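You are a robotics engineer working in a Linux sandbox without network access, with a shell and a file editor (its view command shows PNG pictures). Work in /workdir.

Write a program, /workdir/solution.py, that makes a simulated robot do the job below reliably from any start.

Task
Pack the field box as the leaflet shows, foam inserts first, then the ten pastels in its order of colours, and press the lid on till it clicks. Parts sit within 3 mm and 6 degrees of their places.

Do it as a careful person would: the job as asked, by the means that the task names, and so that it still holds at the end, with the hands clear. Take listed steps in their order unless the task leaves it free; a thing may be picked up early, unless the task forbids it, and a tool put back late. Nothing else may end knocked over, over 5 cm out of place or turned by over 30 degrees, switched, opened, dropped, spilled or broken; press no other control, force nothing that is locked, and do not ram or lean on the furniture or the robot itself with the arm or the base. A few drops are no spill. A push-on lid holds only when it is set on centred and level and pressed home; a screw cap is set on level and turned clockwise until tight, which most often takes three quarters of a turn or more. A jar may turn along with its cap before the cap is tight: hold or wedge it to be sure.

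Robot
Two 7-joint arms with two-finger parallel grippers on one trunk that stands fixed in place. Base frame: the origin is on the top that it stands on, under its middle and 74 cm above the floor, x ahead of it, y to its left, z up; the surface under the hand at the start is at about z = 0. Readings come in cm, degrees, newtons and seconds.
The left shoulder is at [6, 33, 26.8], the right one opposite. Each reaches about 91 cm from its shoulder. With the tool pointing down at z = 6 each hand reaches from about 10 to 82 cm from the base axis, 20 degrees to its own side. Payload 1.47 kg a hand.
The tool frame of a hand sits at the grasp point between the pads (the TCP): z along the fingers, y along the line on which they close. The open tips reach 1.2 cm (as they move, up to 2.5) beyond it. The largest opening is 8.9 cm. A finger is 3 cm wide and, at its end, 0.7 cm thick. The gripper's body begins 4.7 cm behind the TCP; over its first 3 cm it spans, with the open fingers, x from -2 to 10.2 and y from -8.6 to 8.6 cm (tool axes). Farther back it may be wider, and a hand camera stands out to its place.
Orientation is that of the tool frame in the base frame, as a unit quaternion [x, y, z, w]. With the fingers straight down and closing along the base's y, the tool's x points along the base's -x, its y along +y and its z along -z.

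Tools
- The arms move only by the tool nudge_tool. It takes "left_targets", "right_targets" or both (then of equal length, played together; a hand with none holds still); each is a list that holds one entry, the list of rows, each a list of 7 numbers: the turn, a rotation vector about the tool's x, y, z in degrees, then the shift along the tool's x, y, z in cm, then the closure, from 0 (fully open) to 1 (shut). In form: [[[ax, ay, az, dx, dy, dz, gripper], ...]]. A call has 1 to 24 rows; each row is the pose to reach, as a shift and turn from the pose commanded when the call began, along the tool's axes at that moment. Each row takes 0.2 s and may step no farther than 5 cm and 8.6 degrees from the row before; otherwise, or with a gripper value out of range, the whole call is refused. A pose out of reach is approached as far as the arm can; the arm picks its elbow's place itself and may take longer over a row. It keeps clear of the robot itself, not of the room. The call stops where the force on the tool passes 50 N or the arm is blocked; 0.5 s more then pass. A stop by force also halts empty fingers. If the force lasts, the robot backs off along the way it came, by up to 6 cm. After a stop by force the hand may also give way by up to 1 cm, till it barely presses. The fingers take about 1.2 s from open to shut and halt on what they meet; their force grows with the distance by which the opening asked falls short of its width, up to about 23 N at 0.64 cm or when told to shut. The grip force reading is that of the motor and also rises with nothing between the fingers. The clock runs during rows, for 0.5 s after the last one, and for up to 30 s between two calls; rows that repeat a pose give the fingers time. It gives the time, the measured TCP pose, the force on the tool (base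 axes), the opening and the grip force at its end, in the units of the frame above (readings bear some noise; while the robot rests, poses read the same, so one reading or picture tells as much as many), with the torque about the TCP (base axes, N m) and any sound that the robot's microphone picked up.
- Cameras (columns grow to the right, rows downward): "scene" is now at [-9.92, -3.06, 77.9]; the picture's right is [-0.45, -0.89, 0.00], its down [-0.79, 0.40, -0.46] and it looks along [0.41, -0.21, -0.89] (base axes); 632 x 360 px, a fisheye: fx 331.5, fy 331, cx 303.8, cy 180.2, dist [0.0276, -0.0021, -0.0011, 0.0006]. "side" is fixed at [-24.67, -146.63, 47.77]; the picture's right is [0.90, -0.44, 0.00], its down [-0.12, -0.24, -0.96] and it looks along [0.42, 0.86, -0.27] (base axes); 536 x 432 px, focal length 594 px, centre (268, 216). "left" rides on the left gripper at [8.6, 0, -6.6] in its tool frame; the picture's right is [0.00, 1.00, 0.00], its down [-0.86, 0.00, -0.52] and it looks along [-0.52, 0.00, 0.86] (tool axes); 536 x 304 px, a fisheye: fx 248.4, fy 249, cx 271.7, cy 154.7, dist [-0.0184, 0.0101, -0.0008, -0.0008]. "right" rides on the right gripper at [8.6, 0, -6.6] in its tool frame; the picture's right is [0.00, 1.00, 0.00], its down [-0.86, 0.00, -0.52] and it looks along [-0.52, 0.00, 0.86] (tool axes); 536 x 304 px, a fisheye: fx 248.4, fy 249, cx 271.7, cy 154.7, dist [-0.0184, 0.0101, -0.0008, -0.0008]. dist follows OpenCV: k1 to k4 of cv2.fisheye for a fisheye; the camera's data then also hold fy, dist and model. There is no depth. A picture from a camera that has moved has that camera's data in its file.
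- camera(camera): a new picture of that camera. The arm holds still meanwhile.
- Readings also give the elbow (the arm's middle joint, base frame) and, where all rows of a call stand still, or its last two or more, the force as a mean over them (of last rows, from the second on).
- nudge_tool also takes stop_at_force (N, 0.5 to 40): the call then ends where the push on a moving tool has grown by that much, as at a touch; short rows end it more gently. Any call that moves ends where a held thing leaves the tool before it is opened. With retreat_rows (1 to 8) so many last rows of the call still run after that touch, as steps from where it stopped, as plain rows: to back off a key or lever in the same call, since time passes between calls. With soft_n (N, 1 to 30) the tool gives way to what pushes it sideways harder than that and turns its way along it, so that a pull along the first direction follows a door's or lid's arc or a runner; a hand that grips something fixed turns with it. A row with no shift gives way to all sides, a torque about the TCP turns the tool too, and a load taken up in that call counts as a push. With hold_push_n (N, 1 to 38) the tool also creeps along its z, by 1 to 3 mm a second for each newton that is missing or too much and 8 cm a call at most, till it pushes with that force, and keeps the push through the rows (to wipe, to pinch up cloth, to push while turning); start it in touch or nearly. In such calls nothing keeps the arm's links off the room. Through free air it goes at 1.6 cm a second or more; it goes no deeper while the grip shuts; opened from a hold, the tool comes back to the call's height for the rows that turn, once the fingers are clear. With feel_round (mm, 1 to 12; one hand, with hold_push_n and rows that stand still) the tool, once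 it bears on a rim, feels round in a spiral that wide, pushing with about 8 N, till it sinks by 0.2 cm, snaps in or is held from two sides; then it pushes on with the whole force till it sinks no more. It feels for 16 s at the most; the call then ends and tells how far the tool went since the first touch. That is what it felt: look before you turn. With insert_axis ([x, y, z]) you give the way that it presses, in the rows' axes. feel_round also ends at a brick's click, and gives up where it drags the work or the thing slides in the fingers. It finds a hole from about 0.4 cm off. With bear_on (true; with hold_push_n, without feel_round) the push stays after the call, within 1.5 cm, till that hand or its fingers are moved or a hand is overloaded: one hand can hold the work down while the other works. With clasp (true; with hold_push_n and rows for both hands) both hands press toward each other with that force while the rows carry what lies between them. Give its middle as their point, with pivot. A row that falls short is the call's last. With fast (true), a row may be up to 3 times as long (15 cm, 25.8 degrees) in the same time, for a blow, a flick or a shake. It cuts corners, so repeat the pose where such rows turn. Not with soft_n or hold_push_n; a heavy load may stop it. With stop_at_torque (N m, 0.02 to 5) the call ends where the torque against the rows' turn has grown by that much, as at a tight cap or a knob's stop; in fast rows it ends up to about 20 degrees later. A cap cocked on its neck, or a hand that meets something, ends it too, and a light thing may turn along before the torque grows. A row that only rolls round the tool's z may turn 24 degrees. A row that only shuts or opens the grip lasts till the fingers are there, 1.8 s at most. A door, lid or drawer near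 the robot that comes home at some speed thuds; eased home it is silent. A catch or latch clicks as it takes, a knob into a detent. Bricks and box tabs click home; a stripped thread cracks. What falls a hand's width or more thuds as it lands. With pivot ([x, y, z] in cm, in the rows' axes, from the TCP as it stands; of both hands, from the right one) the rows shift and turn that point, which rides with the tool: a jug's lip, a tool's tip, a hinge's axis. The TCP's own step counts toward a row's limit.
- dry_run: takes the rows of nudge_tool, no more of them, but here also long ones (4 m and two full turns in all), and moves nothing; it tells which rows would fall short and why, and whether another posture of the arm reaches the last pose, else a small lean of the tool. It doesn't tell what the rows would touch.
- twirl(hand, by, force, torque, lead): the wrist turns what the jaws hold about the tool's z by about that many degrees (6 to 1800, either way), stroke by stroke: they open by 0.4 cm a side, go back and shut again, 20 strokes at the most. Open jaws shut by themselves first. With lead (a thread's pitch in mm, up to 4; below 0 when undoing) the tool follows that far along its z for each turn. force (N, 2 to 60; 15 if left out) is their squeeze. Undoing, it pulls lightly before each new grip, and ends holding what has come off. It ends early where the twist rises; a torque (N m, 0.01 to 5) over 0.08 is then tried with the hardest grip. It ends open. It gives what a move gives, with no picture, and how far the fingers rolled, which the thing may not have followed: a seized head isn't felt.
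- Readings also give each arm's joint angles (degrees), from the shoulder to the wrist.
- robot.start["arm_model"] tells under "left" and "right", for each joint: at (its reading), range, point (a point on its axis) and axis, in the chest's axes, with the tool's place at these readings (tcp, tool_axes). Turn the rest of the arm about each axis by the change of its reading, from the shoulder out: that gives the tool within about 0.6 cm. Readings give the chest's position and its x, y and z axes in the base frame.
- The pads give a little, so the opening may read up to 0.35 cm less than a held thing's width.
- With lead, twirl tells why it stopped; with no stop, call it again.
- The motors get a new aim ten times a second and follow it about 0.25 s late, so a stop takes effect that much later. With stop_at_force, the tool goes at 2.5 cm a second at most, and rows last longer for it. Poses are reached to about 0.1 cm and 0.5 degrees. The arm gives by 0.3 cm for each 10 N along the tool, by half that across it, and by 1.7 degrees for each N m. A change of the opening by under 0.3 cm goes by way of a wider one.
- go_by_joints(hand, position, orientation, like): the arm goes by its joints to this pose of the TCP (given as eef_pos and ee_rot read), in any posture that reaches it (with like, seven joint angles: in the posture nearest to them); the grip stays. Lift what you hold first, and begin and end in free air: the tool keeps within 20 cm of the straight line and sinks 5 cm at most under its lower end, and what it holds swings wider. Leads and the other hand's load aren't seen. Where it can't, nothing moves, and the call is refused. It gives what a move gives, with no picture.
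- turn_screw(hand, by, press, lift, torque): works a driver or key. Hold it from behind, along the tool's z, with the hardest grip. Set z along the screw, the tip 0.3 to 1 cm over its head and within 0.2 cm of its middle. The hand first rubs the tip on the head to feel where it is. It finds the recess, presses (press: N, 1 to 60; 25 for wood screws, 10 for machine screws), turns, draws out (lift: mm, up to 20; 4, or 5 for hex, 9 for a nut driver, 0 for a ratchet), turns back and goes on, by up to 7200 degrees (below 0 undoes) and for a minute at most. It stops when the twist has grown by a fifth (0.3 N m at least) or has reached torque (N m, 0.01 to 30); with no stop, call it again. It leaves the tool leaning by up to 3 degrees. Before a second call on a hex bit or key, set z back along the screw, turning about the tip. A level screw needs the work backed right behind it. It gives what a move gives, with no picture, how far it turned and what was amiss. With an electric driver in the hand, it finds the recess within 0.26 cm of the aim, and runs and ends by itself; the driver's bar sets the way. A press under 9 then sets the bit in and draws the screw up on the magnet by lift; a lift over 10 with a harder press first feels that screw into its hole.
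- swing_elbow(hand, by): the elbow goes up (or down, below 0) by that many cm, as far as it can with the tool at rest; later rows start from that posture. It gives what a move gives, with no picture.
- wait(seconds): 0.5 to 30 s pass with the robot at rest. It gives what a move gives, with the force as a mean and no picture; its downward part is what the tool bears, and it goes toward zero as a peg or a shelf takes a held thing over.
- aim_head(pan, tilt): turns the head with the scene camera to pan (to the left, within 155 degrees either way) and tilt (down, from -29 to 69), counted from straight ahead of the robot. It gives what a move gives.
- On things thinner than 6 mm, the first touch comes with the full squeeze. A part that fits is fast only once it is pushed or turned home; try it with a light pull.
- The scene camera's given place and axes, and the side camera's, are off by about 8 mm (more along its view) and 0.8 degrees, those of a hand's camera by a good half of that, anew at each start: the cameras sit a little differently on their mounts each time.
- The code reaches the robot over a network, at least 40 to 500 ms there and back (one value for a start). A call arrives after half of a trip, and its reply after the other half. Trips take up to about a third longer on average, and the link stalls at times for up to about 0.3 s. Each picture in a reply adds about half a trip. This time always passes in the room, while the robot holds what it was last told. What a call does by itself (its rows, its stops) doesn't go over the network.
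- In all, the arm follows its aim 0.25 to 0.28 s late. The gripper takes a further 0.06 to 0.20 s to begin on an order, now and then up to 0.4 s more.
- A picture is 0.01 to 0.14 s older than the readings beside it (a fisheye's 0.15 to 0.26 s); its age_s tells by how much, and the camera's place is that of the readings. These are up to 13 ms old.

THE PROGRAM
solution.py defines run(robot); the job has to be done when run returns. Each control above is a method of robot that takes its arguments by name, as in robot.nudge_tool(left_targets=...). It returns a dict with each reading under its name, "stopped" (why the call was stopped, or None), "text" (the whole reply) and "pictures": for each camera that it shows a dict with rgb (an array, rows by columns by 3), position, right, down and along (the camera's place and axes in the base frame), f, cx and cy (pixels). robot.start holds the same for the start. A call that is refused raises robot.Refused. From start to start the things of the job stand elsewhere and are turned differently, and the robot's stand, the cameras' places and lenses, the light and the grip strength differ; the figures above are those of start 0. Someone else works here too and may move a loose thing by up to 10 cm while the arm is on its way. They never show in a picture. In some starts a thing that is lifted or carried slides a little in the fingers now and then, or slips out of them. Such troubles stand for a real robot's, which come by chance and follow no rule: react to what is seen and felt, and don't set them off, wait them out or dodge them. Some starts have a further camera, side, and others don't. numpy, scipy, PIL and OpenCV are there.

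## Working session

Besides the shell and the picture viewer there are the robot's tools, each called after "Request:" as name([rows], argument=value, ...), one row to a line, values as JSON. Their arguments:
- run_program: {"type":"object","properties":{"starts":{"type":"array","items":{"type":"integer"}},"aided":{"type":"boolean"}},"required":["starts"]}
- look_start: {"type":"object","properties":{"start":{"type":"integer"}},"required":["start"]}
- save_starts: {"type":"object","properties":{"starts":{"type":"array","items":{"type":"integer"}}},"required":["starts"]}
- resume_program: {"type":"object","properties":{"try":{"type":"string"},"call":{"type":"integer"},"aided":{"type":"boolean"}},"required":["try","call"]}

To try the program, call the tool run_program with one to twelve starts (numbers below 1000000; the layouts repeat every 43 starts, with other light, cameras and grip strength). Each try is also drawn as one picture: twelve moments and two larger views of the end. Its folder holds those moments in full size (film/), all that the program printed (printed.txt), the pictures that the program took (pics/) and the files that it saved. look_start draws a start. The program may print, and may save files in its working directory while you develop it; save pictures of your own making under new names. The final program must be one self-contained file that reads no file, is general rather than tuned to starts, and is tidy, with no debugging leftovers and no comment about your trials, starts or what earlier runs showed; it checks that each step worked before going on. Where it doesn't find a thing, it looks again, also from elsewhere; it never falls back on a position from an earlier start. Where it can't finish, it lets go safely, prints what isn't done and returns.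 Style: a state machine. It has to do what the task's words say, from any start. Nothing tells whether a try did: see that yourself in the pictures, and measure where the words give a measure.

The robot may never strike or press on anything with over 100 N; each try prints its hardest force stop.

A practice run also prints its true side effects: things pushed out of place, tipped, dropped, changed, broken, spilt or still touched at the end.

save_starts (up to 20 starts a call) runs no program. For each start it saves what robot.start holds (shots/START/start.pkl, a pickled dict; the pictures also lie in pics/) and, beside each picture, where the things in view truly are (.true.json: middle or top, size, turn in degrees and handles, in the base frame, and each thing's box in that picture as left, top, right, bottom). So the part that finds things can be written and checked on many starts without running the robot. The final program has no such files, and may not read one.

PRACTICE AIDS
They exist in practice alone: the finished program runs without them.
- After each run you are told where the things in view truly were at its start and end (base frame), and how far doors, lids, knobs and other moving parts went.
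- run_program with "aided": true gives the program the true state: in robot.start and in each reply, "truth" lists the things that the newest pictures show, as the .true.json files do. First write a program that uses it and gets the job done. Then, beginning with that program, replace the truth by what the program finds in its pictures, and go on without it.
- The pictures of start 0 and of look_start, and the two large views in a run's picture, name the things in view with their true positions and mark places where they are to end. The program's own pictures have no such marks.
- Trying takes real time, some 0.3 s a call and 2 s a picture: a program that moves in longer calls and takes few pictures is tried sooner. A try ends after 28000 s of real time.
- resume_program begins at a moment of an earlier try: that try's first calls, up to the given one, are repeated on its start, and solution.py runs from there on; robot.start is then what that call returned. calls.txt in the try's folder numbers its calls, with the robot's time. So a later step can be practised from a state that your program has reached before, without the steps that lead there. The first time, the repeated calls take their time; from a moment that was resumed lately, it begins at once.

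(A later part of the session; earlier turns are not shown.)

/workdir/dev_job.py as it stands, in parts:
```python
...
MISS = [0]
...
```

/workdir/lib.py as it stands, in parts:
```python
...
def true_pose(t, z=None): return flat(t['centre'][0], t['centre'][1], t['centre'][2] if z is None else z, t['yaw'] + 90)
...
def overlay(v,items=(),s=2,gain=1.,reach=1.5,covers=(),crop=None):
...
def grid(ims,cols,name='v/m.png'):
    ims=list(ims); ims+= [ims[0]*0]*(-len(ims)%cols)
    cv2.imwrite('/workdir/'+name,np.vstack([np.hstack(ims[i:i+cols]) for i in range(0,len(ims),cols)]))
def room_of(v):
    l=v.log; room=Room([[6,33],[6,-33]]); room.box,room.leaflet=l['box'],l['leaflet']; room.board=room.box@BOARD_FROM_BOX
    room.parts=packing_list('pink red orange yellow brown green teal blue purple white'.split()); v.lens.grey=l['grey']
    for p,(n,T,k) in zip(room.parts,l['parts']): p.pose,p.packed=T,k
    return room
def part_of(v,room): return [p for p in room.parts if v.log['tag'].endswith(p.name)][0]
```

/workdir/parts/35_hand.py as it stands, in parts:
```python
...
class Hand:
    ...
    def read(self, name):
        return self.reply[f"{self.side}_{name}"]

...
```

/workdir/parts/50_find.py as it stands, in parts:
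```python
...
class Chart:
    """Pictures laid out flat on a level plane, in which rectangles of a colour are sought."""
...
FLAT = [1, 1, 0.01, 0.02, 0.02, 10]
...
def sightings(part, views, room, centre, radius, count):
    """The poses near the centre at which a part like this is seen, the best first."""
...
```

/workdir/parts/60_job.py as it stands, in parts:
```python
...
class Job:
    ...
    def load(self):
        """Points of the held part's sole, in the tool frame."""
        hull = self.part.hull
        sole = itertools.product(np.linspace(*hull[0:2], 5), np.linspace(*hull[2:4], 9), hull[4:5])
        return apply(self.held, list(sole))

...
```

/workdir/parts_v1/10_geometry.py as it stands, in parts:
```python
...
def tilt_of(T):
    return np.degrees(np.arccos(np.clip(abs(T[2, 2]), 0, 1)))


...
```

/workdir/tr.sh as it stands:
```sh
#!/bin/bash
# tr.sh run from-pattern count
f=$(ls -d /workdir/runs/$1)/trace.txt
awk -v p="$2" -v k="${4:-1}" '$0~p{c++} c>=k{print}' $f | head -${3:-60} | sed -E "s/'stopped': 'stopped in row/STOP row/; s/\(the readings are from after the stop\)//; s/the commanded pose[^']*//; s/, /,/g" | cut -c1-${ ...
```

Request:
run_program(starts=[10,26,41,14,20,39], aided=true)

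```text
start 10: the program ran to its end; ended at 248 s after 116 calls; force stops 0; side effects: none; picture: runs/015_start10/film.png
truly, at the start (base frame, cm): foam insert middle [15.8, -0.5, 1.6], turned -76.0 degrees; foam insert middle [24.0, -26.3, 1.8], turned 96.0 degrees; green block pastel middle [37.7, -48.6, 1.9], turned 159.0 degrees; teal block pastel middle [21.1, -68.6, 0.9], turned 168.0 degrees; blue block pastel middle [14.6, -21.4, 0.9], turned -56.0 degrees; purple block pastel middle [19.2, -45.6, 1.9], turned 120.0 degrees; white block pastel middle [32.5, -55.7, 1.9], turned 28.0 degrees; pink block pastel middle [14.1, -39.1, 0.9], turned 159.0 degrees; red block pastel middle [39.3, -59.4, 1.9], turned 135.0 degrees; orange block pastel middle [38.6, -68.2, 0.9], turned 134.0 degrees; yellow block pastel middle [44.1, -45.7, 1.9], turned -150.0 degrees; brown block pastel middle [31.1, -65.0, 0.9], turned 102.0 degrees; acrylic lid middle [33.5, 6.3, 4.1], turned -178.0 degrees; leaflet middle [59.3, -23.5, 13.3], turned -88.0 degrees; field box middle [37.8, -25.0, 2.1], turned -90.0 degrees; packing work board middle [32.3, -25.0, 0.9], turned -90.0 degrees
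truly, at the end (base frame, cm): foam insert middle [41.0, -24.9, 2.4], turned -90.0 degrees; foam insert middle [24.0, -26.3, 1.8], turned 96.0 degrees; green block pastel middle [37.7, -48.6, 1.9], turned 159.0 degrees; teal block pastel middle [21.1, -68.6, 0.9], turned 168.0 degrees; blue block pastel middle [14.6, -21.4, 0.9], turned -56.0 degrees; purple block pastel middle [19.2, -45.6, 1.9], turned 120.0 degrees; white block pastel middle [32.5, -55.7, 1.9], turned 28.0 degrees; pink block pastel middle [14.1, -39.1, 0.9], turned 159.0 degrees; red block pastel middle [39.3, -59.4, 1.9], turned 135.0 degrees; orange block pastel middle [38.6, -68.2, 0.9], turned 134.0 degrees; yellow block pastel middle [44.1, -45.7, 1.9], turned -150.0 degrees; brown block pastel middle [31.1, -65.0, 0.9], turned 102.0 degrees; acrylic lid middle [33.5, 6.3, 4.1], turned -178.0 degrees; packing work board middle [32.3, -25.0, 0.9], turned -90.0 degrees; field box middle [37.8, -25.0, 2.1], turned -90.0 degrees; leaflet middle [59.3, -23.5, 13.3], turned -88.0 degrees
Not done: the front foam insert could not be packed. Still to be packed: front foam insert, pink pastel, red pastel, orange pastel, yellow pastel, brown pastel, green pastel, teal pastel, blue pastel, purple pastel, white pastel, lid.
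t 248.1 looks 29 misses 0 black:approach>look_again black:approach>look_again black:approach>look_again black:approach>look_again black:approach>look_again black:approach>look_again black:approach>look_again black:approach>look_again

start 26: the program ran to its end; ended at 922 s after 547 calls; force stops 0; side effects: none; picture: runs/015_start26/film.png
truly, at the start (base frame, cm): foam insert middle [20.3, 6.1, 1.8], turned -109.0 degrees; foam insert middle [15.8, -9.3, 1.7], turned -176.0 degrees; green block pastel middle [18.9, -51.1, 1.9], turned -29.0 degrees; teal block pastel middle [16.9, -28.7, 1.8], turned 87.0 degrees; blue block pastel middle [45.8, -43.8, 1.9], turned -44.0 degrees; purple block pastel middle [33.8, -37.5, 1.9], turned 70.0 degrees; white block pastel middle [33.5, -42.9, 1.9], turned 18.0 degrees; pink block pastel middle [20.6, -20.0, 1.9], turned -40.0 degrees; red block pastel middle [39.5, -49.3, 1.9], turned -103.0 degrees; orange block pastel middle [23.1, -27.4, 1.9], turned 7.0 degrees; yellow block pastel middle [32.5, -56.3, 0.9], turned -93.0 degrees; brown block pastel middle [22.1, -35.0, 1.9], turned 147.0 degrees; acrylic lid middle [37.7, 8.9, 4.5], turned 94.0 degrees; leaflet middle [59.3, -6.1, 13.3], turned -88.0 degrees; field box middle [37.8, -15.0, 2.1], turned -90.0 degrees; packing work board middle [32.3, -15.0, 0.9], turned -90.0 degrees
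truly, at the end (base frame, cm): foam insert middle [41.3, -14.9, 2.4], turned -90.0 degrees; foam insert middle [34.9, -14.9, 2.4], turned 90.0 degrees; green block pastel middle [34.9, -7.6, 3.3], turned -90.0 degrees; teal block pastel middle [34.9, -11.2, 3.3], turned 90.0 degrees; blue block pastel middle [34.9, -14.9, 3.3], turned 90.0 degrees; purple block pastel middle [35.0, -18.4, 3.3], turned 90.0 degrees; white block pastel middle [34.9, -22.1, 3.3], turned -90.0 degrees; pink block pastel middle [41.2, -7.7, 3.3], turned -89.0 degrees; red block pastel middle [41.4, -11.3, 3.3], turned -89.0 degrees; orange block pastel middle [41.3, -14.8, 3.3], turned 90.0 degrees; yellow block pastel middle [41.4, -18.4, 3.3], turned -90.0 degrees; brown block pastel middle [41.4, -22.1, 3.3], turned -89.0 degrees; acrylic lid middle [38.0, -14.9, 4.9], turned -90.0 degrees; field box middle [38.0, -14.9, 2.1], turned -90.0 degrees; packing work board middle [32.3, -15.0, 0.9], turned -90.0 degrees; leaflet middle [59.3, -6.1, 13.3], turned -88.0 degrees
The box is packed and its lid has clicked home.
t 921.7 looks 75 misses 6 pink:insert>withdraw pink:insert>withdraw pink:insert>withdraw orange:insert>withdraw yellow:carry>set_down brown:approach>look_again brown:pick>set_down teal:approach>look_again teal:approach>look_again teal:approach>look_again white:insert>withdraw wood:insert>withdraw

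start 41: the program ran to its end; ended at 982 s after 487 calls; force stops 0; side effects: none; picture: runs/015_start41/film.png
truly, at the start (base frame, cm): foam insert middle [23.3, -9.0, 1.8], turned -106.0 degrees; foam insert middle [14.2, -24.0, 1.6], turned -2.0 degrees; green block pastel middle [31.4, -40.9, 1.9], turned -119.0 degrees; teal block pastel middle [28.5, -46.4, 1.9], turned 65.0 degrees; blue block pastel middle [19.7, -61.6, 1.9], turned 176.0 degrees; purple block pastel middle [14.7, -44.3, 0.9], turned 40.0 degrees; white block pastel middle [15.3, -53.7, 0.9], turned -10.0 degrees; pink block pastel middle [28.1, -52.1, 1.9], turned -71.0 degrees; red block pastel middle [21.5, -55.1, 1.9], turned -159.0 degrees; orange block pastel middle [36.9, -70.2, 0.9], turned 55.0 degrees; yellow block pastel middle [34.0, -53.5, 1.9], turned 7.0 degrees; brown block pastel middle [38.0, -61.5, 1.9], turned 103.0 degrees; acrylic lid middle [43.3, 8.2, 3.6], turned -18.0 degrees; field box middle [37.8, -25.0, 2.1], turned -90.0 degrees; leaflet middle [58.9, -25.2, 13.3], turned -91.0 degrees; packing work board middle [32.3, -25.0, 0.9], turned -90.0 degrees
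truly, at the end (base frame, cm): foam insert middle [34.6, -25.0, 2.4], turned 90.0 degrees; foam insert middle [41.0, -25.0, 2.4], turned -89.0 degrees; green block pastel middle [34.6, -17.8, 3.3], turned -89.0 degrees; teal block pastel middle [34.6, -21.3, 3.3], turned -90.0 degrees; blue block pastel middle [34.6, -24.9, 3.3], turned -90.0 degrees; purple block pastel middle [34.6, -28.5, 3.3], turned 90.0 degrees; white block pastel middle [34.7, -32.2, 3.3], turned -173.0 degrees; pink block pastel middle [41.0, -17.7, 3.3], turned -89.0 degrees; red block pastel middle [40.9, -21.4, 3.3], turned -89.0 degrees; orange block pastel middle [41.0, -25.0, 3.3], turned 91.0 degrees; yellow block pastel middle [41.1, -28.5, 3.3], turned 91.0 degrees; brown block pastel middle [41.1, -32.2, 3.3], turned 91.0 degrees; acrylic lid middle [37.8, -25.0, 4.9], turned 90.0 degrees; field box middle [37.8, -25.0, 2.1], turned -90.0 degrees; packing work board middle [32.3, -25.0, 0.9], turned -90.0 degrees; leaflet middle [58.9, -25.2, 13.3], turned -91.0 degrees
The box is packed and its lid has clicked home.
t 982.0 looks 63 misses 2 black:pick>set_down black:insert>withdraw pink:insert>withdraw brown:carry>set_down teal:take_aim>set_down purple:pick>set_down white:take_aim>set_down

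start 14: the program ran to its end; ended at 744 s after 457 calls; force stops 0; side effects: none; picture: runs/015_start14/film.png
truly, at the start (base frame, cm): foam insert middle [24.1, -15.1, 1.8], turned -39.0 degrees; foam insert middle [37.9, -39.5, 1.5], turned 54.0 degrees; green block pastel middle [61.3, -38.7, 1.9], turned 166.0 degrees; teal block pastel middle [43.6, -46.5, 0.9], turned -148.0 degrees; blue block pastel middle [74.5, -34.2, 1.9], turned -163.0 degrees; purple block pastel middle [62.9, -48.9, 1.9], turned -118.0 degrees; white block pastel middle [77.9, -55.5, 0.9], turned 140.0 degrees; pink block pastel middle [90.4, -48.2, 0.9], turned 48.0 degrees; red block pastel middle [85.7, -36.0, 0.9], turned 57.0 degrees; orange block pastel middle [33.5, -32.9, 1.5], turned 124.0 degrees; yellow block pastel middle [70.2, -65.4, 0.9], turned -70.0 degrees; brown block pastel middle [55.0, -47.4, 1.9], turned -125.0 degrees; acrylic lid middle [37.3, -4.4, 4.5], turned -45.0 degrees; field box middle [55.0, -22.8, 2.1], turned -45.0 degrees; packing work board middle [51.1, -26.7, 0.9], turned -45.0 degrees; leaflet middle [72.2, -9.2, 13.3], turned -45.0 degrees
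truly, at the end (base frame, cm): foam insert middle [57.2, -20.2, 2.4], turned 136.0 degrees; foam insert middle [52.6, -24.9, 2.4], turned 135.0 degrees; green block pastel middle [47.4, -19.9, 3.3], turned 136.0 degrees; teal block pastel middle [50.1, -22.3, 3.3], turned 136.0 degrees; blue block pastel middle [52.5, -24.9, 3.3], turned -45.0 degrees; purple block pastel middle [55.1, -27.4, 3.3], turned -44.0 degrees; white block pastel middle [77.9, -55.5, 0.9], turned 140.0 degrees; pink block pastel middle [52.1, -15.2, 3.3], turned 136.0 degrees; red block pastel middle [54.7, -17.8, 3.3], turned -117.0 degrees; orange block pastel middle [57.3, -20.2, 3.3], turned -44.0 degrees; yellow block pastel middle [59.8, -22.8, 3.3], turned -117.0 degrees; brown block pastel middle [62.4, -25.2, 3.3], turned -44.0 degrees; acrylic lid middle [37.3, -4.4, 4.5], turned -45.0 degrees
Not done: the white pastel could not be packed. Still to be packed: white pastel, lid.
t 743.7 looks 68 misses 3 black:pick>look_again pink:pick>set_down red:pick>set_down red:insert>withdraw orange:take_aim>carry orange:insert>withdraw brown:insert>withdraw teal:carry>set_down blue:carry>set_down purple:carry>set_down white:approach>look_again white:approach>look_again white:approach>look_again white:approach>look_again white:approach>look_again white:approach>look_again white:approach>look_again white:approach>look_again

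start 20: the program ran to its end; ended at 884 s after 529 calls; force stops 0; side effects: none; picture: runs/015_start20/film.png
truly, at the start (base frame, cm): foam insert middle [17.7, -15.0, 1.8], turned 53.0 degrees; foam insert middle [43.5, -46.2, 1.5], turned 30.0 degrees; green block pastel middle [76.3, -52.1, 1.9], turned 65.0 degrees; teal block pastel middle [65.9, -48.9, 1.9], turned -43.0 degrees; blue block pastel middle [85.7, -36.5, 0.9], turned -160.0 degrees; purple block pastel middle [66.2, -61.8, 1.9], turned -103.0 degrees; white block pastel middle [70.9, -56.4, 1.9], turned -43.0 degrees; pink block pastel middle [75.4, -64.7, 0.9], turned 155.0 degrees; red block pastel middle [77.0, -38.5, 1.9], turned -57.0 degrees; orange block pastel middle [32.2, -31.3, 0.9], turned -155.0 degrees; yellow block pastel middle [38.0, -29.6, 1.9], turned -25.0 degrees; brown block pastel middle [80.8, -57.1, 0.9], turned 78.0 degrees; acrylic lid middle [37.3, -4.4, 4.5], turned -45.0 degrees; leaflet middle [69.5, -6.1, 13.3], turned -46.0 degrees; field box middle [55.0, -22.8, 2.1], turned -45.0 degrees; packing work board middle [51.1, -26.7, 0.9], turned -45.0 degrees
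truly, at the end (base frame, cm): foam insert middle [52.8, -25.1, 2.4], turned 136.0 degrees; foam insert middle [57.2, -20.6, 2.4], turned 136.0 degrees; green block pastel middle [47.6, -20.1, 3.3], turned 136.0 degrees; teal block pastel middle [50.2, -22.6, 3.3], turned 136.0 degrees; blue block pastel middle [52.7, -25.1, 3.3], turned 3.0 degrees; purple block pastel middle [55.3, -27.6, 3.3], turned -44.0 degrees; white block pastel middle [58.0, -30.1, 3.3], turned 136.0 degrees; pink block pastel middle [52.0, -15.5, 3.3], turned 136.0 degrees; red block pastel middle [54.7, -18.0, 3.3], turned 136.0 degrees; orange block pastel middle [57.2, -20.6, 3.3], turned -44.0 degrees; yellow block pastel middle [59.8, -23.1, 3.3], turned 136.0 degrees; brown block pastel middle [62.4, -25.6, 3.3], turned 136.0 degrees; acrylic lid middle [55.0, -22.9, 4.9], turned -44.0 degrees; field box middle [55.0, -22.9, 2.1], turned -44.0 degrees; packing work board middle [51.1, -26.7, 0.9], turned -45.0 degrees; leaflet middle [69.5, -6.1, 13.3], turned -46.0 degrees
The box is packed and its lid has clicked home.
t 884.0 looks 67 misses 4 black:insert>withdraw orange:carry>set_down orange:insert>withdraw brown:carry>set_down brown:take_aim>set_down brown:take_aim>set_down teal:insert>withdraw blue:pick>set_down purple:insert>withdraw

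start 39: the program ran to its end; ended at 286 s after 127 calls; force stops 0; side effects: none; picture: runs/015_start39/film.png
truly, at the start (base frame, cm): foam insert middle [21.0, -22.7, 1.4], turned 116.0 degrees; foam insert middle [41.0, -40.3, 1.6], turned 77.0 degrees; green block pastel middle [82.1, -56.4, 0.9], turned -179.0 degrees; teal block pastel middle [67.8, -62.3, 1.9], turned -71.0 degrees; blue block pastel middle [62.0, -37.3, 1.9], turned -2.0 degrees; purple block pastel middle [66.4, -41.5, 1.9], turned -94.0 degrees; white block pastel middle [68.9, -52.3, 1.9], turned 91.0 degrees; pink block pastel middle [78.8, -49.4, 1.9], turned 89.0 degrees; red block pastel middle [55.4, -50.9, 1.9], turned 24.0 degrees; orange block pastel middle [72.3, -30.2, 1.9], turned 141.0 degrees; yellow block pastel middle [55.4, -43.8, 1.9], turned 138.0 degrees; brown block pastel middle [73.3, -55.6, 1.9], turned 149.0 degrees; acrylic lid middle [37.3, -4.4, 4.5], turned -45.0 degrees; packing work board middle [51.1, -26.7, 0.9], turned -45.0 degrees; field box middle [55.0, -22.8, 2.1], turned -45.0 degrees; leaflet middle [69.8, -7.9, 13.3], turned -45.0 degrees
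truly, at the end (base frame, cm): foam insert middle [27.5, -16.8, 1.8], turned 135.0 degrees; foam insert middle [57.2, -20.4, 2.4], turned 135.0 degrees; green block pastel middle [82.1, -56.4, 0.9], turned -179.0 degrees; teal block pastel middle [67.8, -62.3, 1.9], turned -71.0 degrees; blue block pastel middle [62.0, -37.3, 1.9], turned -2.0 degrees; purple block pastel middle [66.4, -41.5, 1.9], turned -94.0 degrees; white block pastel middle [68.9, -52.3, 1.9], turned 91.0 degrees; pink block pastel middle [78.8, -49.4, 1.9], turned 89.0 degrees; red block pastel middle [55.4, -50.9, 1.9], turned 24.0 degrees; orange block pastel middle [72.3, -30.2, 1.9], turned 141.0 degrees; yellow block pastel middle [55.4, -43.8, 1.9], turned 138.0 degrees; brown block pastel middle [73.3, -55.6, 1.9], turned 149.0 degrees; acrylic lid middle [37.3, -4.4, 4.5], turned -45.0 degrees; packing work board middle [51.1, -26.7, 0.9], turned -45.0 degrees; field box middle [55.0, -22.8, 2.1], turned -45.0 degrees
Not done: the front foam insert could not be packed. Still to be packed: front foam insert, pink pastel, red pastel, orange pastel, yellow pastel, brown pastel, green pastel, teal pastel, blue pastel, purple pastel, white pastel, lid.
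t 285.7 looks 29 misses 0 black:approach>look_again black:approach>look_again black:approach>look_again black:approach>look_again black:approach>look_again black:approach>look_again black:approach>look_again black:pick>set_down
```

```bash
cd /workdir; cat > t20.py <<'E'
import pickle,sys
for run,col in (('015_start41','white'),('015_start14','red'),('015_start14','yellow'),('015_start20','blue')):
    L=pickle.load(open(f'runs/{run}/log.pkl','rb'))['log']; last=None
    for i,l in enumerate(L):
        for t in l['truth']:
            if col in t['name'] and (t['centre'],t['yaw'],t['tilt'])!=last:
                last=(t['centre'],t['yaw'],t['tilt']); print(run,i,l['tag'],last,t['size'])
E
python3 t20.py | cut -c1-150 | awk 'NR<45'; ./tr.sh 015_start10 '===== approach front' 22;  ./tr.sh 015_start14 '===== approach white' 16; ./tr.sh 015_start39 '===== approach front' 16
```

```text
015_start41 0 find_the_box  ([15.3, -53.7, 0.9], -10.0, 90) [1.8, 4.6, 1.8]
015_start41 55 take_aim white pastel ([34.7, -32.3, 5.5], -17.0, 90) [1.8, 4.6, 1.8]
015_start41 56 set_down white pastel ([34.6, -43.2, 4.2], -150.0, 90) [1.8, 4.6, 1.8]
015_start41 57 approach white pastel ([34.8, -43.1, 1.9], -167.0, 90) [1.8, 4.6, 1.8]
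015_start41 58 take_aim white pastel ([34.5, -32.3, 5.5], 45.0, 90) [1.8, 4.6, 1.8]
015_start41 59 check_part white pastel ([34.8, -32.2, 3.3], -168.0, 90) [1.8, 4.6, 1.8]
015_start41 62 take_aim lid ([34.8, -32.2, 3.3], -172.0, 90) [1.8, 4.6, 1.8]
015_start14 0 find_the_box  ([85.7, -36.0, 0.9], 57.0, 90) [1.8, 4.6, 1.8]
015_start14 24 set_down red pastel ([68.0, -35.4, 4.0], 111.0, 90) [1.8, 4.6, 1.8]
015_start14 25 approach red pastel ([67.9, -35.2, 1.9], -121.0, 90) [1.8, 4.6, 1.8]
015_start14 26 take_aim red pastel ([54.6, -17.8, 5.2], -108.0, 90) [1.8, 4.6, 1.8]
015_start14 27 take_aim red pastel ([54.7, -17.6, 5.4], -128.0, 90) [1.8, 4.6, 1.8]
015_start14 28 check_part red pastel ([54.6, -17.8, 3.3], -49.0, 90) [1.8, 4.6, 1.8]
015_start14 33 take_aim orange pastel ([54.6, -17.8, 3.3], -8.0, 90) [1.8, 4.6, 1.8]
015_start14 34 check_part orange pastel ([54.7, -17.8, 3.3], -55.0, 90) [1.8, 4.6, 1.8]
015_start14 37 check_part yellow pastel ([54.7, -17.8, 3.3], -62.0, 90) [1.8, 4.6, 1.8]
015_start14 39 take_aim brown pastel ([54.7, -17.8, 3.3], -63.0, 90) [1.8, 4.6, 1.8]
015_start14 40 take_aim brown pastel ([54.7, -17.8, 3.3], -71.0, 90) [1.8, 4.6, 1.8]
015_start14 41 check_part brown pastel ([54.7, -17.8, 3.3], -132.0, 90) [1.8, 4.6, 1.8]
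015_start14 44 check_part green pastel ([54.7, -17.8, 3.3], -124.0, 90) [1.8, 4.6, 1.8]
015_start14 49 check_part teal pastel ([54.7, -17.8, 3.3], -118.0, 90) [1.8, 4.6, 1.8]
015_start14 54 check_part blue pastel ([54.7, -17.8, 3.3], -115.0, 90) [1.8, 4.6, 1.8]
015_start14 59 check_part purple pastel ([54.7, -17.8, 3.3], -117.0, 90) [1.8, 4.6, 1.8]
015_start14 0 find_the_box  ([70.2, -65.4, 0.9], -70.0, 90) [1.8, 4.6, 1.8]
015_start14 36 take_aim yellow pastel ([60.0, -22.7, 5.4], -92.0, 90) [1.8, 4.6, 1.8]
015_start14 37 check_part yellow pastel ([59.8, -22.9, 3.3], -62.0, 90) [1.8, 4.6, 1.8]
015_start14 39 take_aim brown pastel ([59.8, -22.9, 3.3], -63.0, 90) [1.8, 4.6, 1.8]
015_start14 40 take_aim brown pastel ([59.8, -22.9, 3.3], -71.0, 90) [1.8, 4.6, 1.8]
015_start14 41 check_part brown pastel ([59.9, -22.8, 3.3], -132.0, 90) [1.8, 4.6, 1.8]
015_start14 44 check_part green pastel ([59.8, -22.8, 3.3], -124.0, 90) [1.8, 4.6, 1.8]
015_start14 49 check_part teal pastel ([59.8, -22.8, 3.3], -118.0, 90) [1.8, 4.6, 1.8]
015_start14 54 check_part blue pastel ([59.8, -22.8, 3.3], -115.0, 90) [1.8, 4.6, 1.8]
015_start14 59 check_part purple pastel ([59.8, -22.8, 3.3], -117.0, 90) [1.8, 4.6, 1.8]
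015_start20 0 find_the_box  ([85.7, -36.5, 0.9], -160.0, 90) [1.8, 4.6, 1.8]
015_start20 52 set_down blue pastel ([68.0, -35.2, 4.5], -134.0, 90) [1.8, 4.6, 1.8]
015_start20 53 approach blue pastel ([68.0, -35.0, 1.9], -124.0, 90) [1.8, 4.6, 1.8]
015_start20 54 take_aim blue pastel ([53.0, -25.1, 5.2], 21.0, 90) [1.8, 4.6, 1.8]
015_start20 55 check_part blue pastel ([52.7, -24.8, 3.3], -38.0, 90) [1.8, 4.6, 1.8]
015_start20 57 take_aim purple pastel ([52.7, -24.8, 3.3], -44.0, 90) [1.8, 4.6, 1.8]
015_start20 58 take_aim purple pastel ([52.8, -24.8, 3.3], -1.0, 90) [1.8, 4.6, 1.8]
015_start20 59 check_part purple pastel ([52.8, -24.8, 3.3], -49.0, 90) [1.8, 4.6, 1.8]
015_start20 61 take_aim white pastel ([52.8, -24.8, 3.3], -41.0, 90) [1.8, 4.6, 1.8]
015_start20 62 check_part white pastel ([52.8, -24.8, 3.3], -12.0, 90) [1.8, 4.6, 1.8]
015_start20 66 take_aim lid ([52.8, -24.8, 3.3], 14.0, 90) [1.8, 4.6, 1.8]
# ===== approach front foam insert
60 152.9 nudge  p[26.18,-26.11,12.29] f[-0.1,-0.7,-0.7] w6.26 m[0.04,0.0,0.02] 
61 152.9 dry_r  pNone fNone wNone mNone {'every row is in reach': ''}
63 look #13 approach front foam insert
# -> look_again cpu 1.0 fits [0.1  0.1  0.11 0.11] pose [ 24.08 -26.25   1.8 ] yaw 5.7 tilt 0.0 grasp w5.2 o6.3 dTrue lean 12 at [0.47 0.  ] q [-39.  -57.1  55.1 161.1  41.8  79.6 -26.4] true [([41.0,-24.9,2.4],-90.0,0),([24.0,-26
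# ===== look_again front foam insert
64 158.7 nudge  p[25.34,-26.5,20.23] f[-0.9,0.5,-0.5] w8.91 m[-0.01,0.01,-0.01] 
66 look #14 look_again front foam insert
# -> choose_part cpu 1.8 fits [0.18 0.   0.19 0.02]
# ===== choose_part front foam insert
# -> approach cpu 0.0 fits []
# ===== approach front foam insert
67 165.4 nudge  p[26.08,-26.09,12.36] f[-0.5,0.5,0.2] w6.29 m[-0.02,0.0,-0.02] 
68 165.4 dry_r  pNone fNone wNone mNone {'every row is in reach': ''}
70 look #15 approach front foam insert
# -> look_again cpu 1.1 fits [0.16 0.09 0.17 0.11] pose [ 24.   -26.28   1.8 ] yaw 5.7 tilt 0.0 grasp w5.2 o6.3 dTrue lean 12 at [0.47 0.  ] q [-36.3 -54.7  52.7 161.5  39.6  77.8 -24.3] true [([41.0,-24.9,2.4],-90.0,0),([24.0,-26
# ===== look_again front foam insert
71 171.3 nudge  p[25.34,-26.47,20.28] f[0.7,-0.3,-0.2] w8.87 m[-0.02,-0.01,0.01] 
73 look #16 look_again front foam insert
# -> choose_part cpu 1.9 fits [0.18 0.02 0.17 0.03]
# ===== choose_part front foam insert
# -> approach cpu 0.0 fits []
# ===== approach white pastel
# -> look_again cpu 0.6 fits []
# ===== look_again white pastel
433 710.5 nudge  p[75.49,-58.73,20.28] f[0.6,-0.6,0.1] w8.86 m[-0.01,0.02,0.02] 
435 look #60 look_again white pastel
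# -> choose_part cpu 1.3 fits [0.35 0.45 0.35 0.45]
# ===== choose_part white pastel
# -> approach cpu 0.0 fits []
# ===== approach white pastel
# -> look_again cpu 0.5 fits []
# ===== look_again white pastel
436 714.8 nudge  p[75.27,-58.47,19.68] f[0.0,0.0,0.5] w8.86 m[0.03,0.05,0.0] 
438 look #61 look_again white pastel
# -> choose_part cpu 1.2 fits [0.35 0.45 0.37 0.3 ]
# ===== choose_part white pastel
# -> approach cpu 0.0 fits []
# ===== approach front foam insert
62 150.4 nudge  p[16.36,-15.59,10.67] f[0.0,-0.4,-0.6] w7.17 m[0.03,0.0,0.0] 
63 150.4 dry_r  pNone fNone wNone mNone {'every row is in reach': ''}
65 look #13 approach front foam insert
# -> look_again cpu 1.6 fits [0.13 0.08 0.17 0.06] pose [ 20.94 -22.82   1.35] yaw 26.1 tilt 5.3 grasp w5.6 o7.2 dFalse lean 30 at [0.   4.69] q [ 34.1 -39.2  50.8 164.6   7.4  62.  -46.8] true [([21.0,-22.7,1.4],116.0,6),([57.2,-
# ===== look_again front foam insert
66 157.4 nudge  p[21.65,-21.89,20.2] f[0.3,-0.1,-0.1] w8.92 m[0.02,-0.02,-0.01] 
68 look #14 look_again front foam insert
# -> choose_part cpu 1.3 fits [0.07 0.11 0.08 0.1 ]
# ===== choose_part front foam insert
# -> approach cpu 0.0 fits []
# ===== approach front foam insert
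69 164.8 nudge  p[16.62,-15.57,10.77] f[0.3,-0.1,0.1] w7.13 m[0.0,0.0,0.0] 
70 164.8 dry_r  pNone fNone wNone mNone {'every row is in reach': ''}
72 look #15 approach front foam insert
# -> look_again cpu 1.9 fits [0.11 0.06 0.07 0.05] pose [ 20.99 -22.8    1.36] yaw 25.7 tilt 5.2 grasp w5.6 o7.2 dFalse lean 30 at [0.   4.69] q [ 35.8 -38.3  47.5 164.9   5.6  61.5 -46.1] true [([21.0,-22.7,1.4],116.0,6),([57.2,-
```

```bash
cd /workdir && cat > t21.py <<'E'
exec(open('lib.py').read())
import sys
ims=[]
_fit=fit
def fit(shapes,views,T,spread,*a,**k):
    r=_fit(shapes,views,T,spread,*a,**k)
    if not shapes[0].outline_only and r[1]>0.3: print('   ', 'FLAT' if spread is FLAT else 'FREE', r[0][:3,3], round(tilt_of(r[0]),1), round(r[1],2))
    return r
_find=Chart.find
def find(self,*a,**k):
    r=_find(self,*a,**k); print('  chart',[(round(float(s),2),T[:2,3]) for s,T in r]); return r
Chart.find=find
for a in sys.argv[1:]:
    run,i=a.split(':'); v=load(run,[int(i)])[0]
    room=room_of(v); p=part_of(v,room); l=v.log
    ts=[t for t in l['truth'] if (p.colour if p.kind=='pastel' else p.kind) in t['name']]
    t=min(ts,key=lambda t:np.linalg.norm(np.array(t['centre'])[:2]-v.tool[:2,3]))
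    print(v.i,p.name,t['centre'],t['tilt'])
    est=p.pose if p.pose is not None else true_pose(t)
    s=sightings(p,[v],room,est[:3,3],6+p.hull[3],2)
    ims+= [overlay(v,[(p.shapes[0],s[0] if s else est)],1.5,gain=1.5)]
grid(ims,2)
E
python3 t21.py 015_start10:13 015_start39:13 015_start14:60 015_start26:44
```

```text
13 front foam insert [24.0, -26.3, 1.8] 0
  chart [(0.81, array([ 27.28, -26.05])), (0.49, array([ 22.03, -29.55]))]
13 front foam insert [21.0, -22.7, 1.4] 6
  chart [(1.49, array([ 20.14, -21.37])), (0.4, array([ 28.89, -25.87]))]
    FREE [ 20.51 -21.87   1.56] 5.2 0.47
    FREE [ 20.51 -21.87   1.56] 5.2 0.47
    FREE [ 29.   -24.4    2.51] 9.8 0.34
60 white pastel [77.9, -55.5, 0.9] 0
  chart [(0.92, array([ 78.  , -55.64])), (0.38, array([ 77.5 , -53.39]))]
    FLAT [ 77.9  -55.49   0.9 ] 0.0 1.0
    FREE [ 77.9  -55.5    1.19] 0.7 1.0
    FLAT [ 77.88 -55.55   1.9 ] 0.0 0.95
    FREE [ 77.89 -55.53   1.38] 1.9 1.0
    FLAT [ 77.73 -53.52   0.9 ] 0.0 0.45
    FLAT [ 77.66 -53.59   1.9 ] 0.0 0.45
44 brown pastel [41.2, -22.1, 3.3] 0
  chart [(0.96, array([ 40.44, -21.97])), (0.28, array([ 39.44, -23.72]))]
    FLAT [ 40.64 -22.1    1.9 ] 0.0 0.63
    FREE [ 40.93 -22.09   3.08] 6.1 0.99
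    FLAT [ 40.45 -22.11   2.5 ] 0.0 0.66
    FREE [ 41.02 -22.06   3.23] 5.4 0.96
    FLAT [ 41.19 -22.09   3.3 ] 0.0 0.84
    FREE [ 41.17 -22.02   3.47] 4.3 1.0
    FLAT [ 41.53 -22.06   4.1 ] 0.0 0.63
    FREE [ 41.33 -22.     3.73] 3.8 0.98
    FLAT [ 39.84 -23.44   1.9 ] 0.0 0.5
    FLAT [ 39.14 -23.49   2.5 ] 0.0 0.43
    FREE [ 39.42 -23.52   2.9 ] 0.9 0.44
    FLAT [ 39.7  -23.52   3.3 ] 0.0 0.39
    FREE [ 39.72 -23.51   3.32] 1.3 0.39
    FLAT [ 40.26 -23.55   4.1 ] 0.0 0.33
    FREE [ 39.93 -23.5    3.69] 4.8 0.38
```

View /workdir/v/m.png

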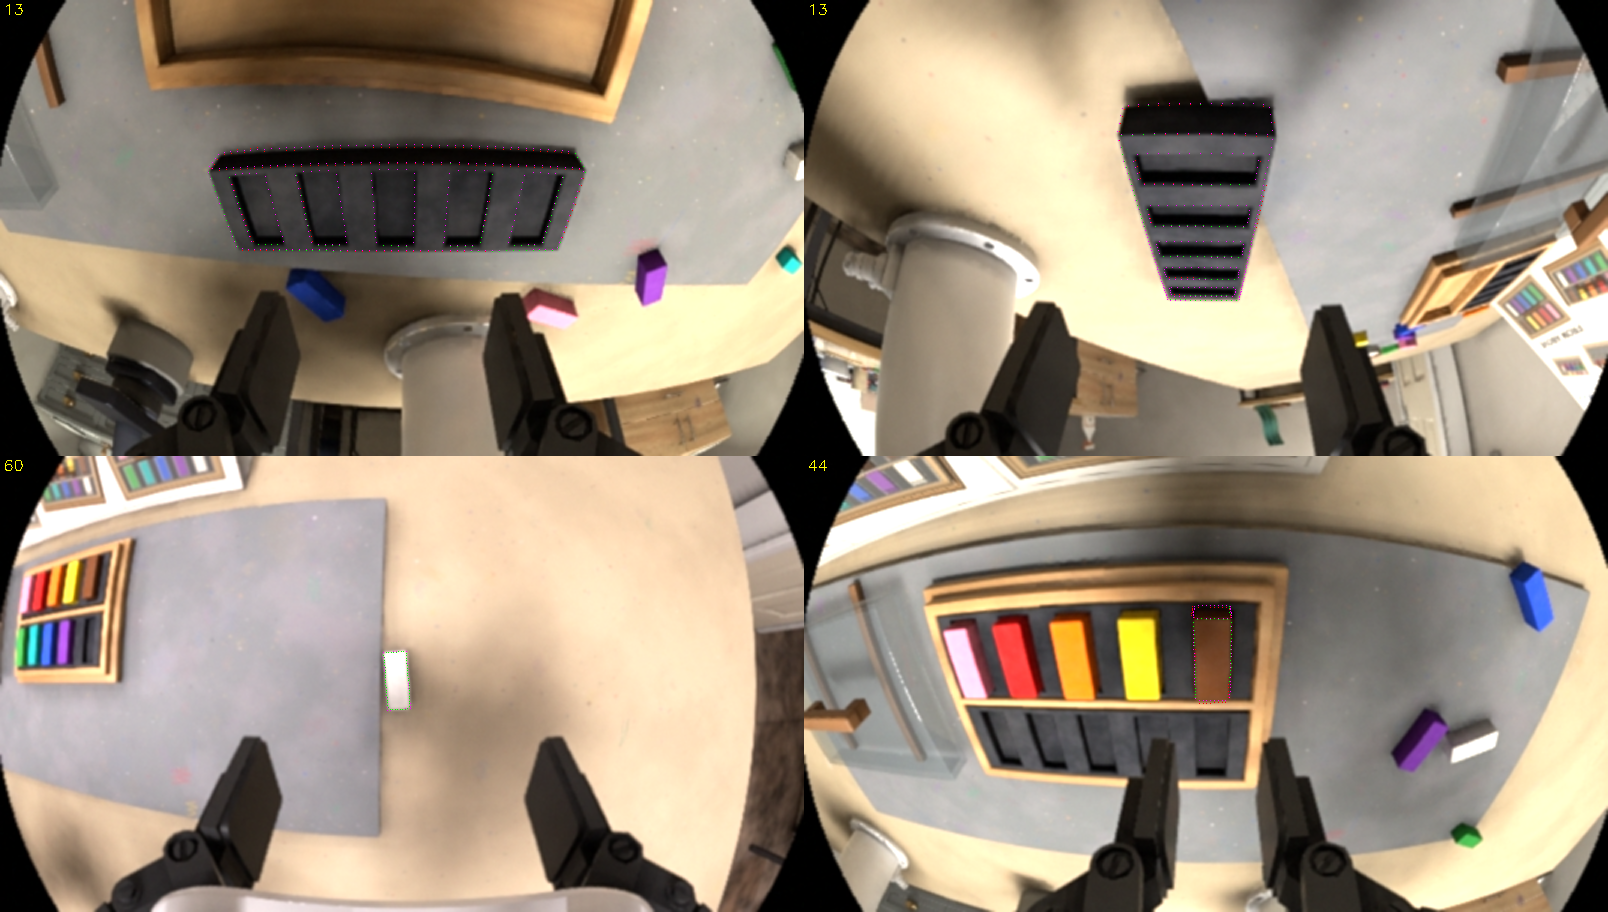

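```bash
cd /workdir && cat > ev.sh <<'E'
#!/bin/bash
# ev.sh run : the state lines around events
grep -E '^# (=====|->|MISS|FAIL)' /workdir/runs/$1/trace.txt | awk '/=====/{h=$3" "$4; next} /MISS|FAIL/{print h, $0; next} {if (h ~ /^(take_aim|carry|pick|set_down|check_part|dropped)/ && $3 !~ /^(choose_part|take_aim|carry)$/ || $3 ~ /look_again|dropped/) print h, $0}' | sed -E 's/cpu [0-9.]+ //; s/# //; s/, /,/g; s/ +/ /g; s/\[ /[/g' | cut -c1-${W:-190}
E
chmod +x ev.sh; for r in 26 41; do echo == $r; ./ev.sh 015_start$r; done
```

```text
== 26
take_aim back -> insert fits [0.78 0.91 1. 0.95] held [-0.07 0.04 -0.01 -0.02 0.25 0.1 ] est [40.95 -15.11 5.47] true [[41.0,-15.1,5.4],[15.8,-9.3,1.7]]
take_aim front -> insert fits [0.77 1. 0.77 0.82] held [0.04 0.03 -0.03 0.14 -0.09 0.62] est [34.68 -15.02 5.51] true [[41.0,-15.0,2.4],[34.8,-15.1,5.5]]
take_aim pink -> insert fits [1. 0.94 0.92 0.95] held [-0.29 0.02 -0. -0.02 -0.02 0.11] est [40.91 -7.75 5.62] true [[41.0,-7.8,5.6]]
insert pink MISS at [0.06 0.08] contact [1.13 -0.8 ] next [-0.06 0. ]
take_aim pink -> insert fits [1. 0.93 0.93 0.89] held [-0.36 0.03 0.01 -0.02 1.08 0.1 ] est [40.96 -7.59 5.52] true [[41.1,-7.6,5.5]]
insert pink MISS at [0.1 0.02] contact [1.19 -0.52] next [-0.06 0. ]
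take_aim pink -> insert fits [1. 0.95 0.84 0.97] held [-0.37 0.03 0.01 0.01 1.14 0.09] est [41.04 -7.68 5.49] true [[41.2,-7.7,5.5]]
insert pink MISS at [-0.04 -0.02] contact [0.36 -0.36] next [-0.08 0.02]
take_aim pink -> insert fits [1. 0.92 0.9 0.92] held [-0.36 0.03 0.01 0.03 1.17 0.09] est [41.03 -7.54 5.49] true [[41.2,-7.6,5.5]]
take_aim red -> insert fits [1. 0.83 0.71 0.89] held [0.2 -0.03 0.04 -0.12 0.27 0.18] est [40.96 -11. 5.59] true [[41.0,-11.0,5.6]]
take_aim orange -> insert fits [1. 0.73 0.91 0.91] held [-0. 0.28 -0.01 -1.2 0.1 -0.04] est [41.15 -14.98 5.45] true [[41.1,-14.8,5.5]]
insert orange MISS at [0.02 -0.06] contact [0.18 -1.43] next [0. 0.06]
take_aim orange -> insert fits [1. 0.73 0.9 0.95] held [-0. 0.28 -0.01 -1.22 0.13 -0.02] est [41.04 -14.9 5.45] true [[41.0,-14.7,5.5]]
carry yellow -> set_down fits []
take_aim yellow -> insert fits [1. 0.82 0.71 0.85] held [-0.12 0.03 -0.04 0.08 0.2 0.18] est [40.95 -18.53 5.48] true [[41.0,-18.6,5.5]]
approach brown -> look_again fits [0.37 0.31 0.4 0.2 ] pose [22.07 -35.04 1.9 ] yaw 57.5 tilt 0.0 grasp w4.6 o6.2 dFalse lean 30 at [-0. -1.17] q [-6.6 -15.5 -13.7 153.2 3.6 70.8 11.6] true 
pick brown -> set_down fits []
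take_aim brown -> insert fits [1. 0.96 0.67 0.83] held [0.03 -0.03 -0.01 0.01 1.27 0.12] est [40.98 -21.97 5.34] true [[41.1,-22.0,5.4]]
take_aim green -> insert fits [1. 0.67 0.5 0.79] held [-0.04 0.02 -0.07 -0.1 0.28 0.1 ] est [34.47 -7.79 5.45] true [[34.6,-7.8,5.6]]
approach teal -> look_again fits [0.5 0.44 0.53 0.35] pose [16.76 -28.62 0.9 ] yaw -179.8 tilt 0.0 grasp w1.8 o3.4 dFalse lean 30 at [-0.06 -0. ] q [1.2 -25.5 8.8 163.3 8.2 72. 3.1] true [([
approach teal -> look_again fits [0.43 0.36 0.43 0.47] pose [17.44 -28.69 1.9 ] yaw -2.5 tilt 0.0 grasp w1.8 o3.4 dFalse lean 30 at [1.26 0. ] q [-0.6 -23.1 8.1 159.7 7.9 73.1 4.1] true [([1
approach teal -> look_again fits []
take_aim teal -> insert fits [1. 0.81 0.17 0.98] held [-0.49 0.03 -0.65 0.11 -2.39 0.23] est [34.17 -11.34 4.97] true [[33.6,-11.4,5.5]]
take_aim blue -> insert fits [1. 0.76 0.35 0.9 ] held [0.09 -0.03 -0.06 0.03 1.3 0.13] est [34.49 -14.85 5.45] true [[34.6,-14.9,5.5]]
take_aim purple -> insert fits [0.84 0.91 0.18 0.97] held [0.12 -0.03 -0.08 0.01 0.48 0.15] est [34.46 -18.3 5.43] true [[34.6,-18.3,5.5]]
take_aim white -> insert fits [1. 0.8 0.76 0.25] held [-0.23 0.03 -0.01 0.03 0.1 0.12] est [34.48 -21.92 5.48] true [[34.6,-22.0,5.5]]
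insert white MISS at [-0. 0.04] contact [-0.15 0.54] next [0. -0.08]
take_aim white -> insert fits [1. 0.8 0.79 0.25] held [-0.23 0.03 -0.01 0.03 0.09 0.13] est [34.66 -21.94 5.57] true [[34.8,-22.0,5.6]]
take_aim lid -> insert fits [0.93 0.72 0.61 0.73] held [0.02 0.05 0.13 -0.08 0.08 0.21] est [37.89 -15.02 10.07] true [[37.9,-15.0,12.7]]
insert lid MISS at [-0.06 0.06] contact [-0.09 -1.04] next [0.02 -0.02]
take_aim lid -> insert fits [0.87 0.73 0.65 0.73] held [0.02 0.07 0.13 -0.07 0.09 0.3 ] est [37.85 -15.09 10.11] true [[37.8,-15.1,12.8]]
== 41
pick back -> set_down fits []
take_aim back -> insert fits [0.74 0.77 1. 0.82] held [-0.02 0.01 0.06 -0.05 -0.89 0.05] est [41.11 -25.05 5.31] true [[23.3,-9.0,1.8],[41.2,-25.0,5.3]]
take_aim front -> insert fits [0.81 1. 0.81 0.71] held [-0.07 -0.03 -0.04 0.01 -0.05 -0.11] est [34.49 -24.99 5.38] true [[34.5,-25.0,5.4],[41.0,-25.1,2.4]]
insert front MISS at [-0. -0.09] contact [-0.12 0.07] next [0. 0.02]
take_aim front -> insert fits [0.78 1. 0.83 0.76] held [-0.07 -0.04 -0.04 0.09 -0.07 -0.17] est [34.7 -25.07 5.4 ] true [[34.7,-25.0,5.4],[41.0,-25.1,2.4]]
take_aim pink -> insert fits [1. 0.86 0.86 0.93] held [-0.06 -0.06 0.09 -0.05 0.04 -0.3 ] est [41. -17.93 5.2 ] true [[41.1,-17.9,5.2]]
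insert pink MISS at [0.04 -0.08] contact [0.31 -0.34] next [-0.02 0.02]
take_aim pink -> insert fits [1. 0.96 0.83 0.91] held [-0.06 -0.06 0.09 -0.09 0.04 -0.27] est [41.06 -17.99 5.83] true [[41.1,-17.9,5.8]]
take_aim red -> insert fits [1. 0.76 0.74 0.7 ] held [-0.04 0.05 0.01 -0.07 -0.04 -0.23] est [40.89 -21.4 5.66] true [[40.9,-21.4,5.6]]
take_aim orange -> insert fits [1. 0.73 0.75 0.88] held [0.03 0.06 -0.21 -0.17 0.14 -0.27] est [40.84 -25.02 5.72] true [[40.9,-25.0,5.7]]
take_aim yellow -> insert fits [1. 0.74 0.88 0.97] held [0.26 0.05 -0.17 -0.06 0.13 -0.24] est [41.38 -28.74 5.65] true [[41.5,-28.7,5.6]]
carry brown -> set_down fits []
take_aim brown -> insert fits [1. 0.83 0.17 0.82] held [-0.24 -0.05 -0.08 -0.06 -0.5 -0.24] est [41.03 -32.15 5.5 ] true [[41.1,-32.1,5.5]]
take_aim green -> insert fits [1. 0.81 0.42 0.94] held [0.08 0.05 0.02 -0.03 0.11 -0.24] est [34.63 -17.98 5.26] true [[34.7,-17.9,5.3]]
take_aim teal -> set_down fits [1. 0.55 0.33 0.91] held [0.3 0.05 0.03 -0.06 1.58 -0.24] est [34.74 -21.53 5.35] true [[34.8,-21.5,5.4]]
take_aim teal -> insert fits [1. 0.69 0.21 0.79] held [-0.18 -0.05 -0.15 0.1 -1.3 -0.23] est [34.48 -21.36 5.63] true [[34.6,-21.3,5.7]]
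take_aim blue -> insert fits [1. 0.77 0.31 0.94] held [0.15 0.06 -0.31 -0.09 0.42 -0.22] est [34.51 -25.03 5.74] true [[34.6,-25.0,5.8]]
pick purple -> set_down fits []
take_aim purple -> insert fits [1. 0.71 0.7 0.38] held [0.14 0.05 0.02 0. 1.46 -0.24] est [34.69 -28.46 5.4 ] true [[34.8,-28.4,5.4]]
take_aim white -> set_down fits [0.77 0.73 0.75 0.08] held [0.06 0.05 0.16 -0.04 0.77 -0.23] est [34.66 -32.34 5.57] true [[34.7,-32.3,5.5]]
take_aim white -> insert fits [1. 0.78 0.75 0.25] held [0.02 0.05 0.05 -0.11 -0.32 -0.21] est [34.4 -32.34 5.53] true [[34.5,-32.3,5.5]]
take_aim lid -> insert fits [0.75 0.64 0.69 0.64] held [-0.09 -0.07 -0.04 0.17 0.2 0.11] est [37.89 -24.88 10.16] true [[37.8,-25.0,12.8]]
```

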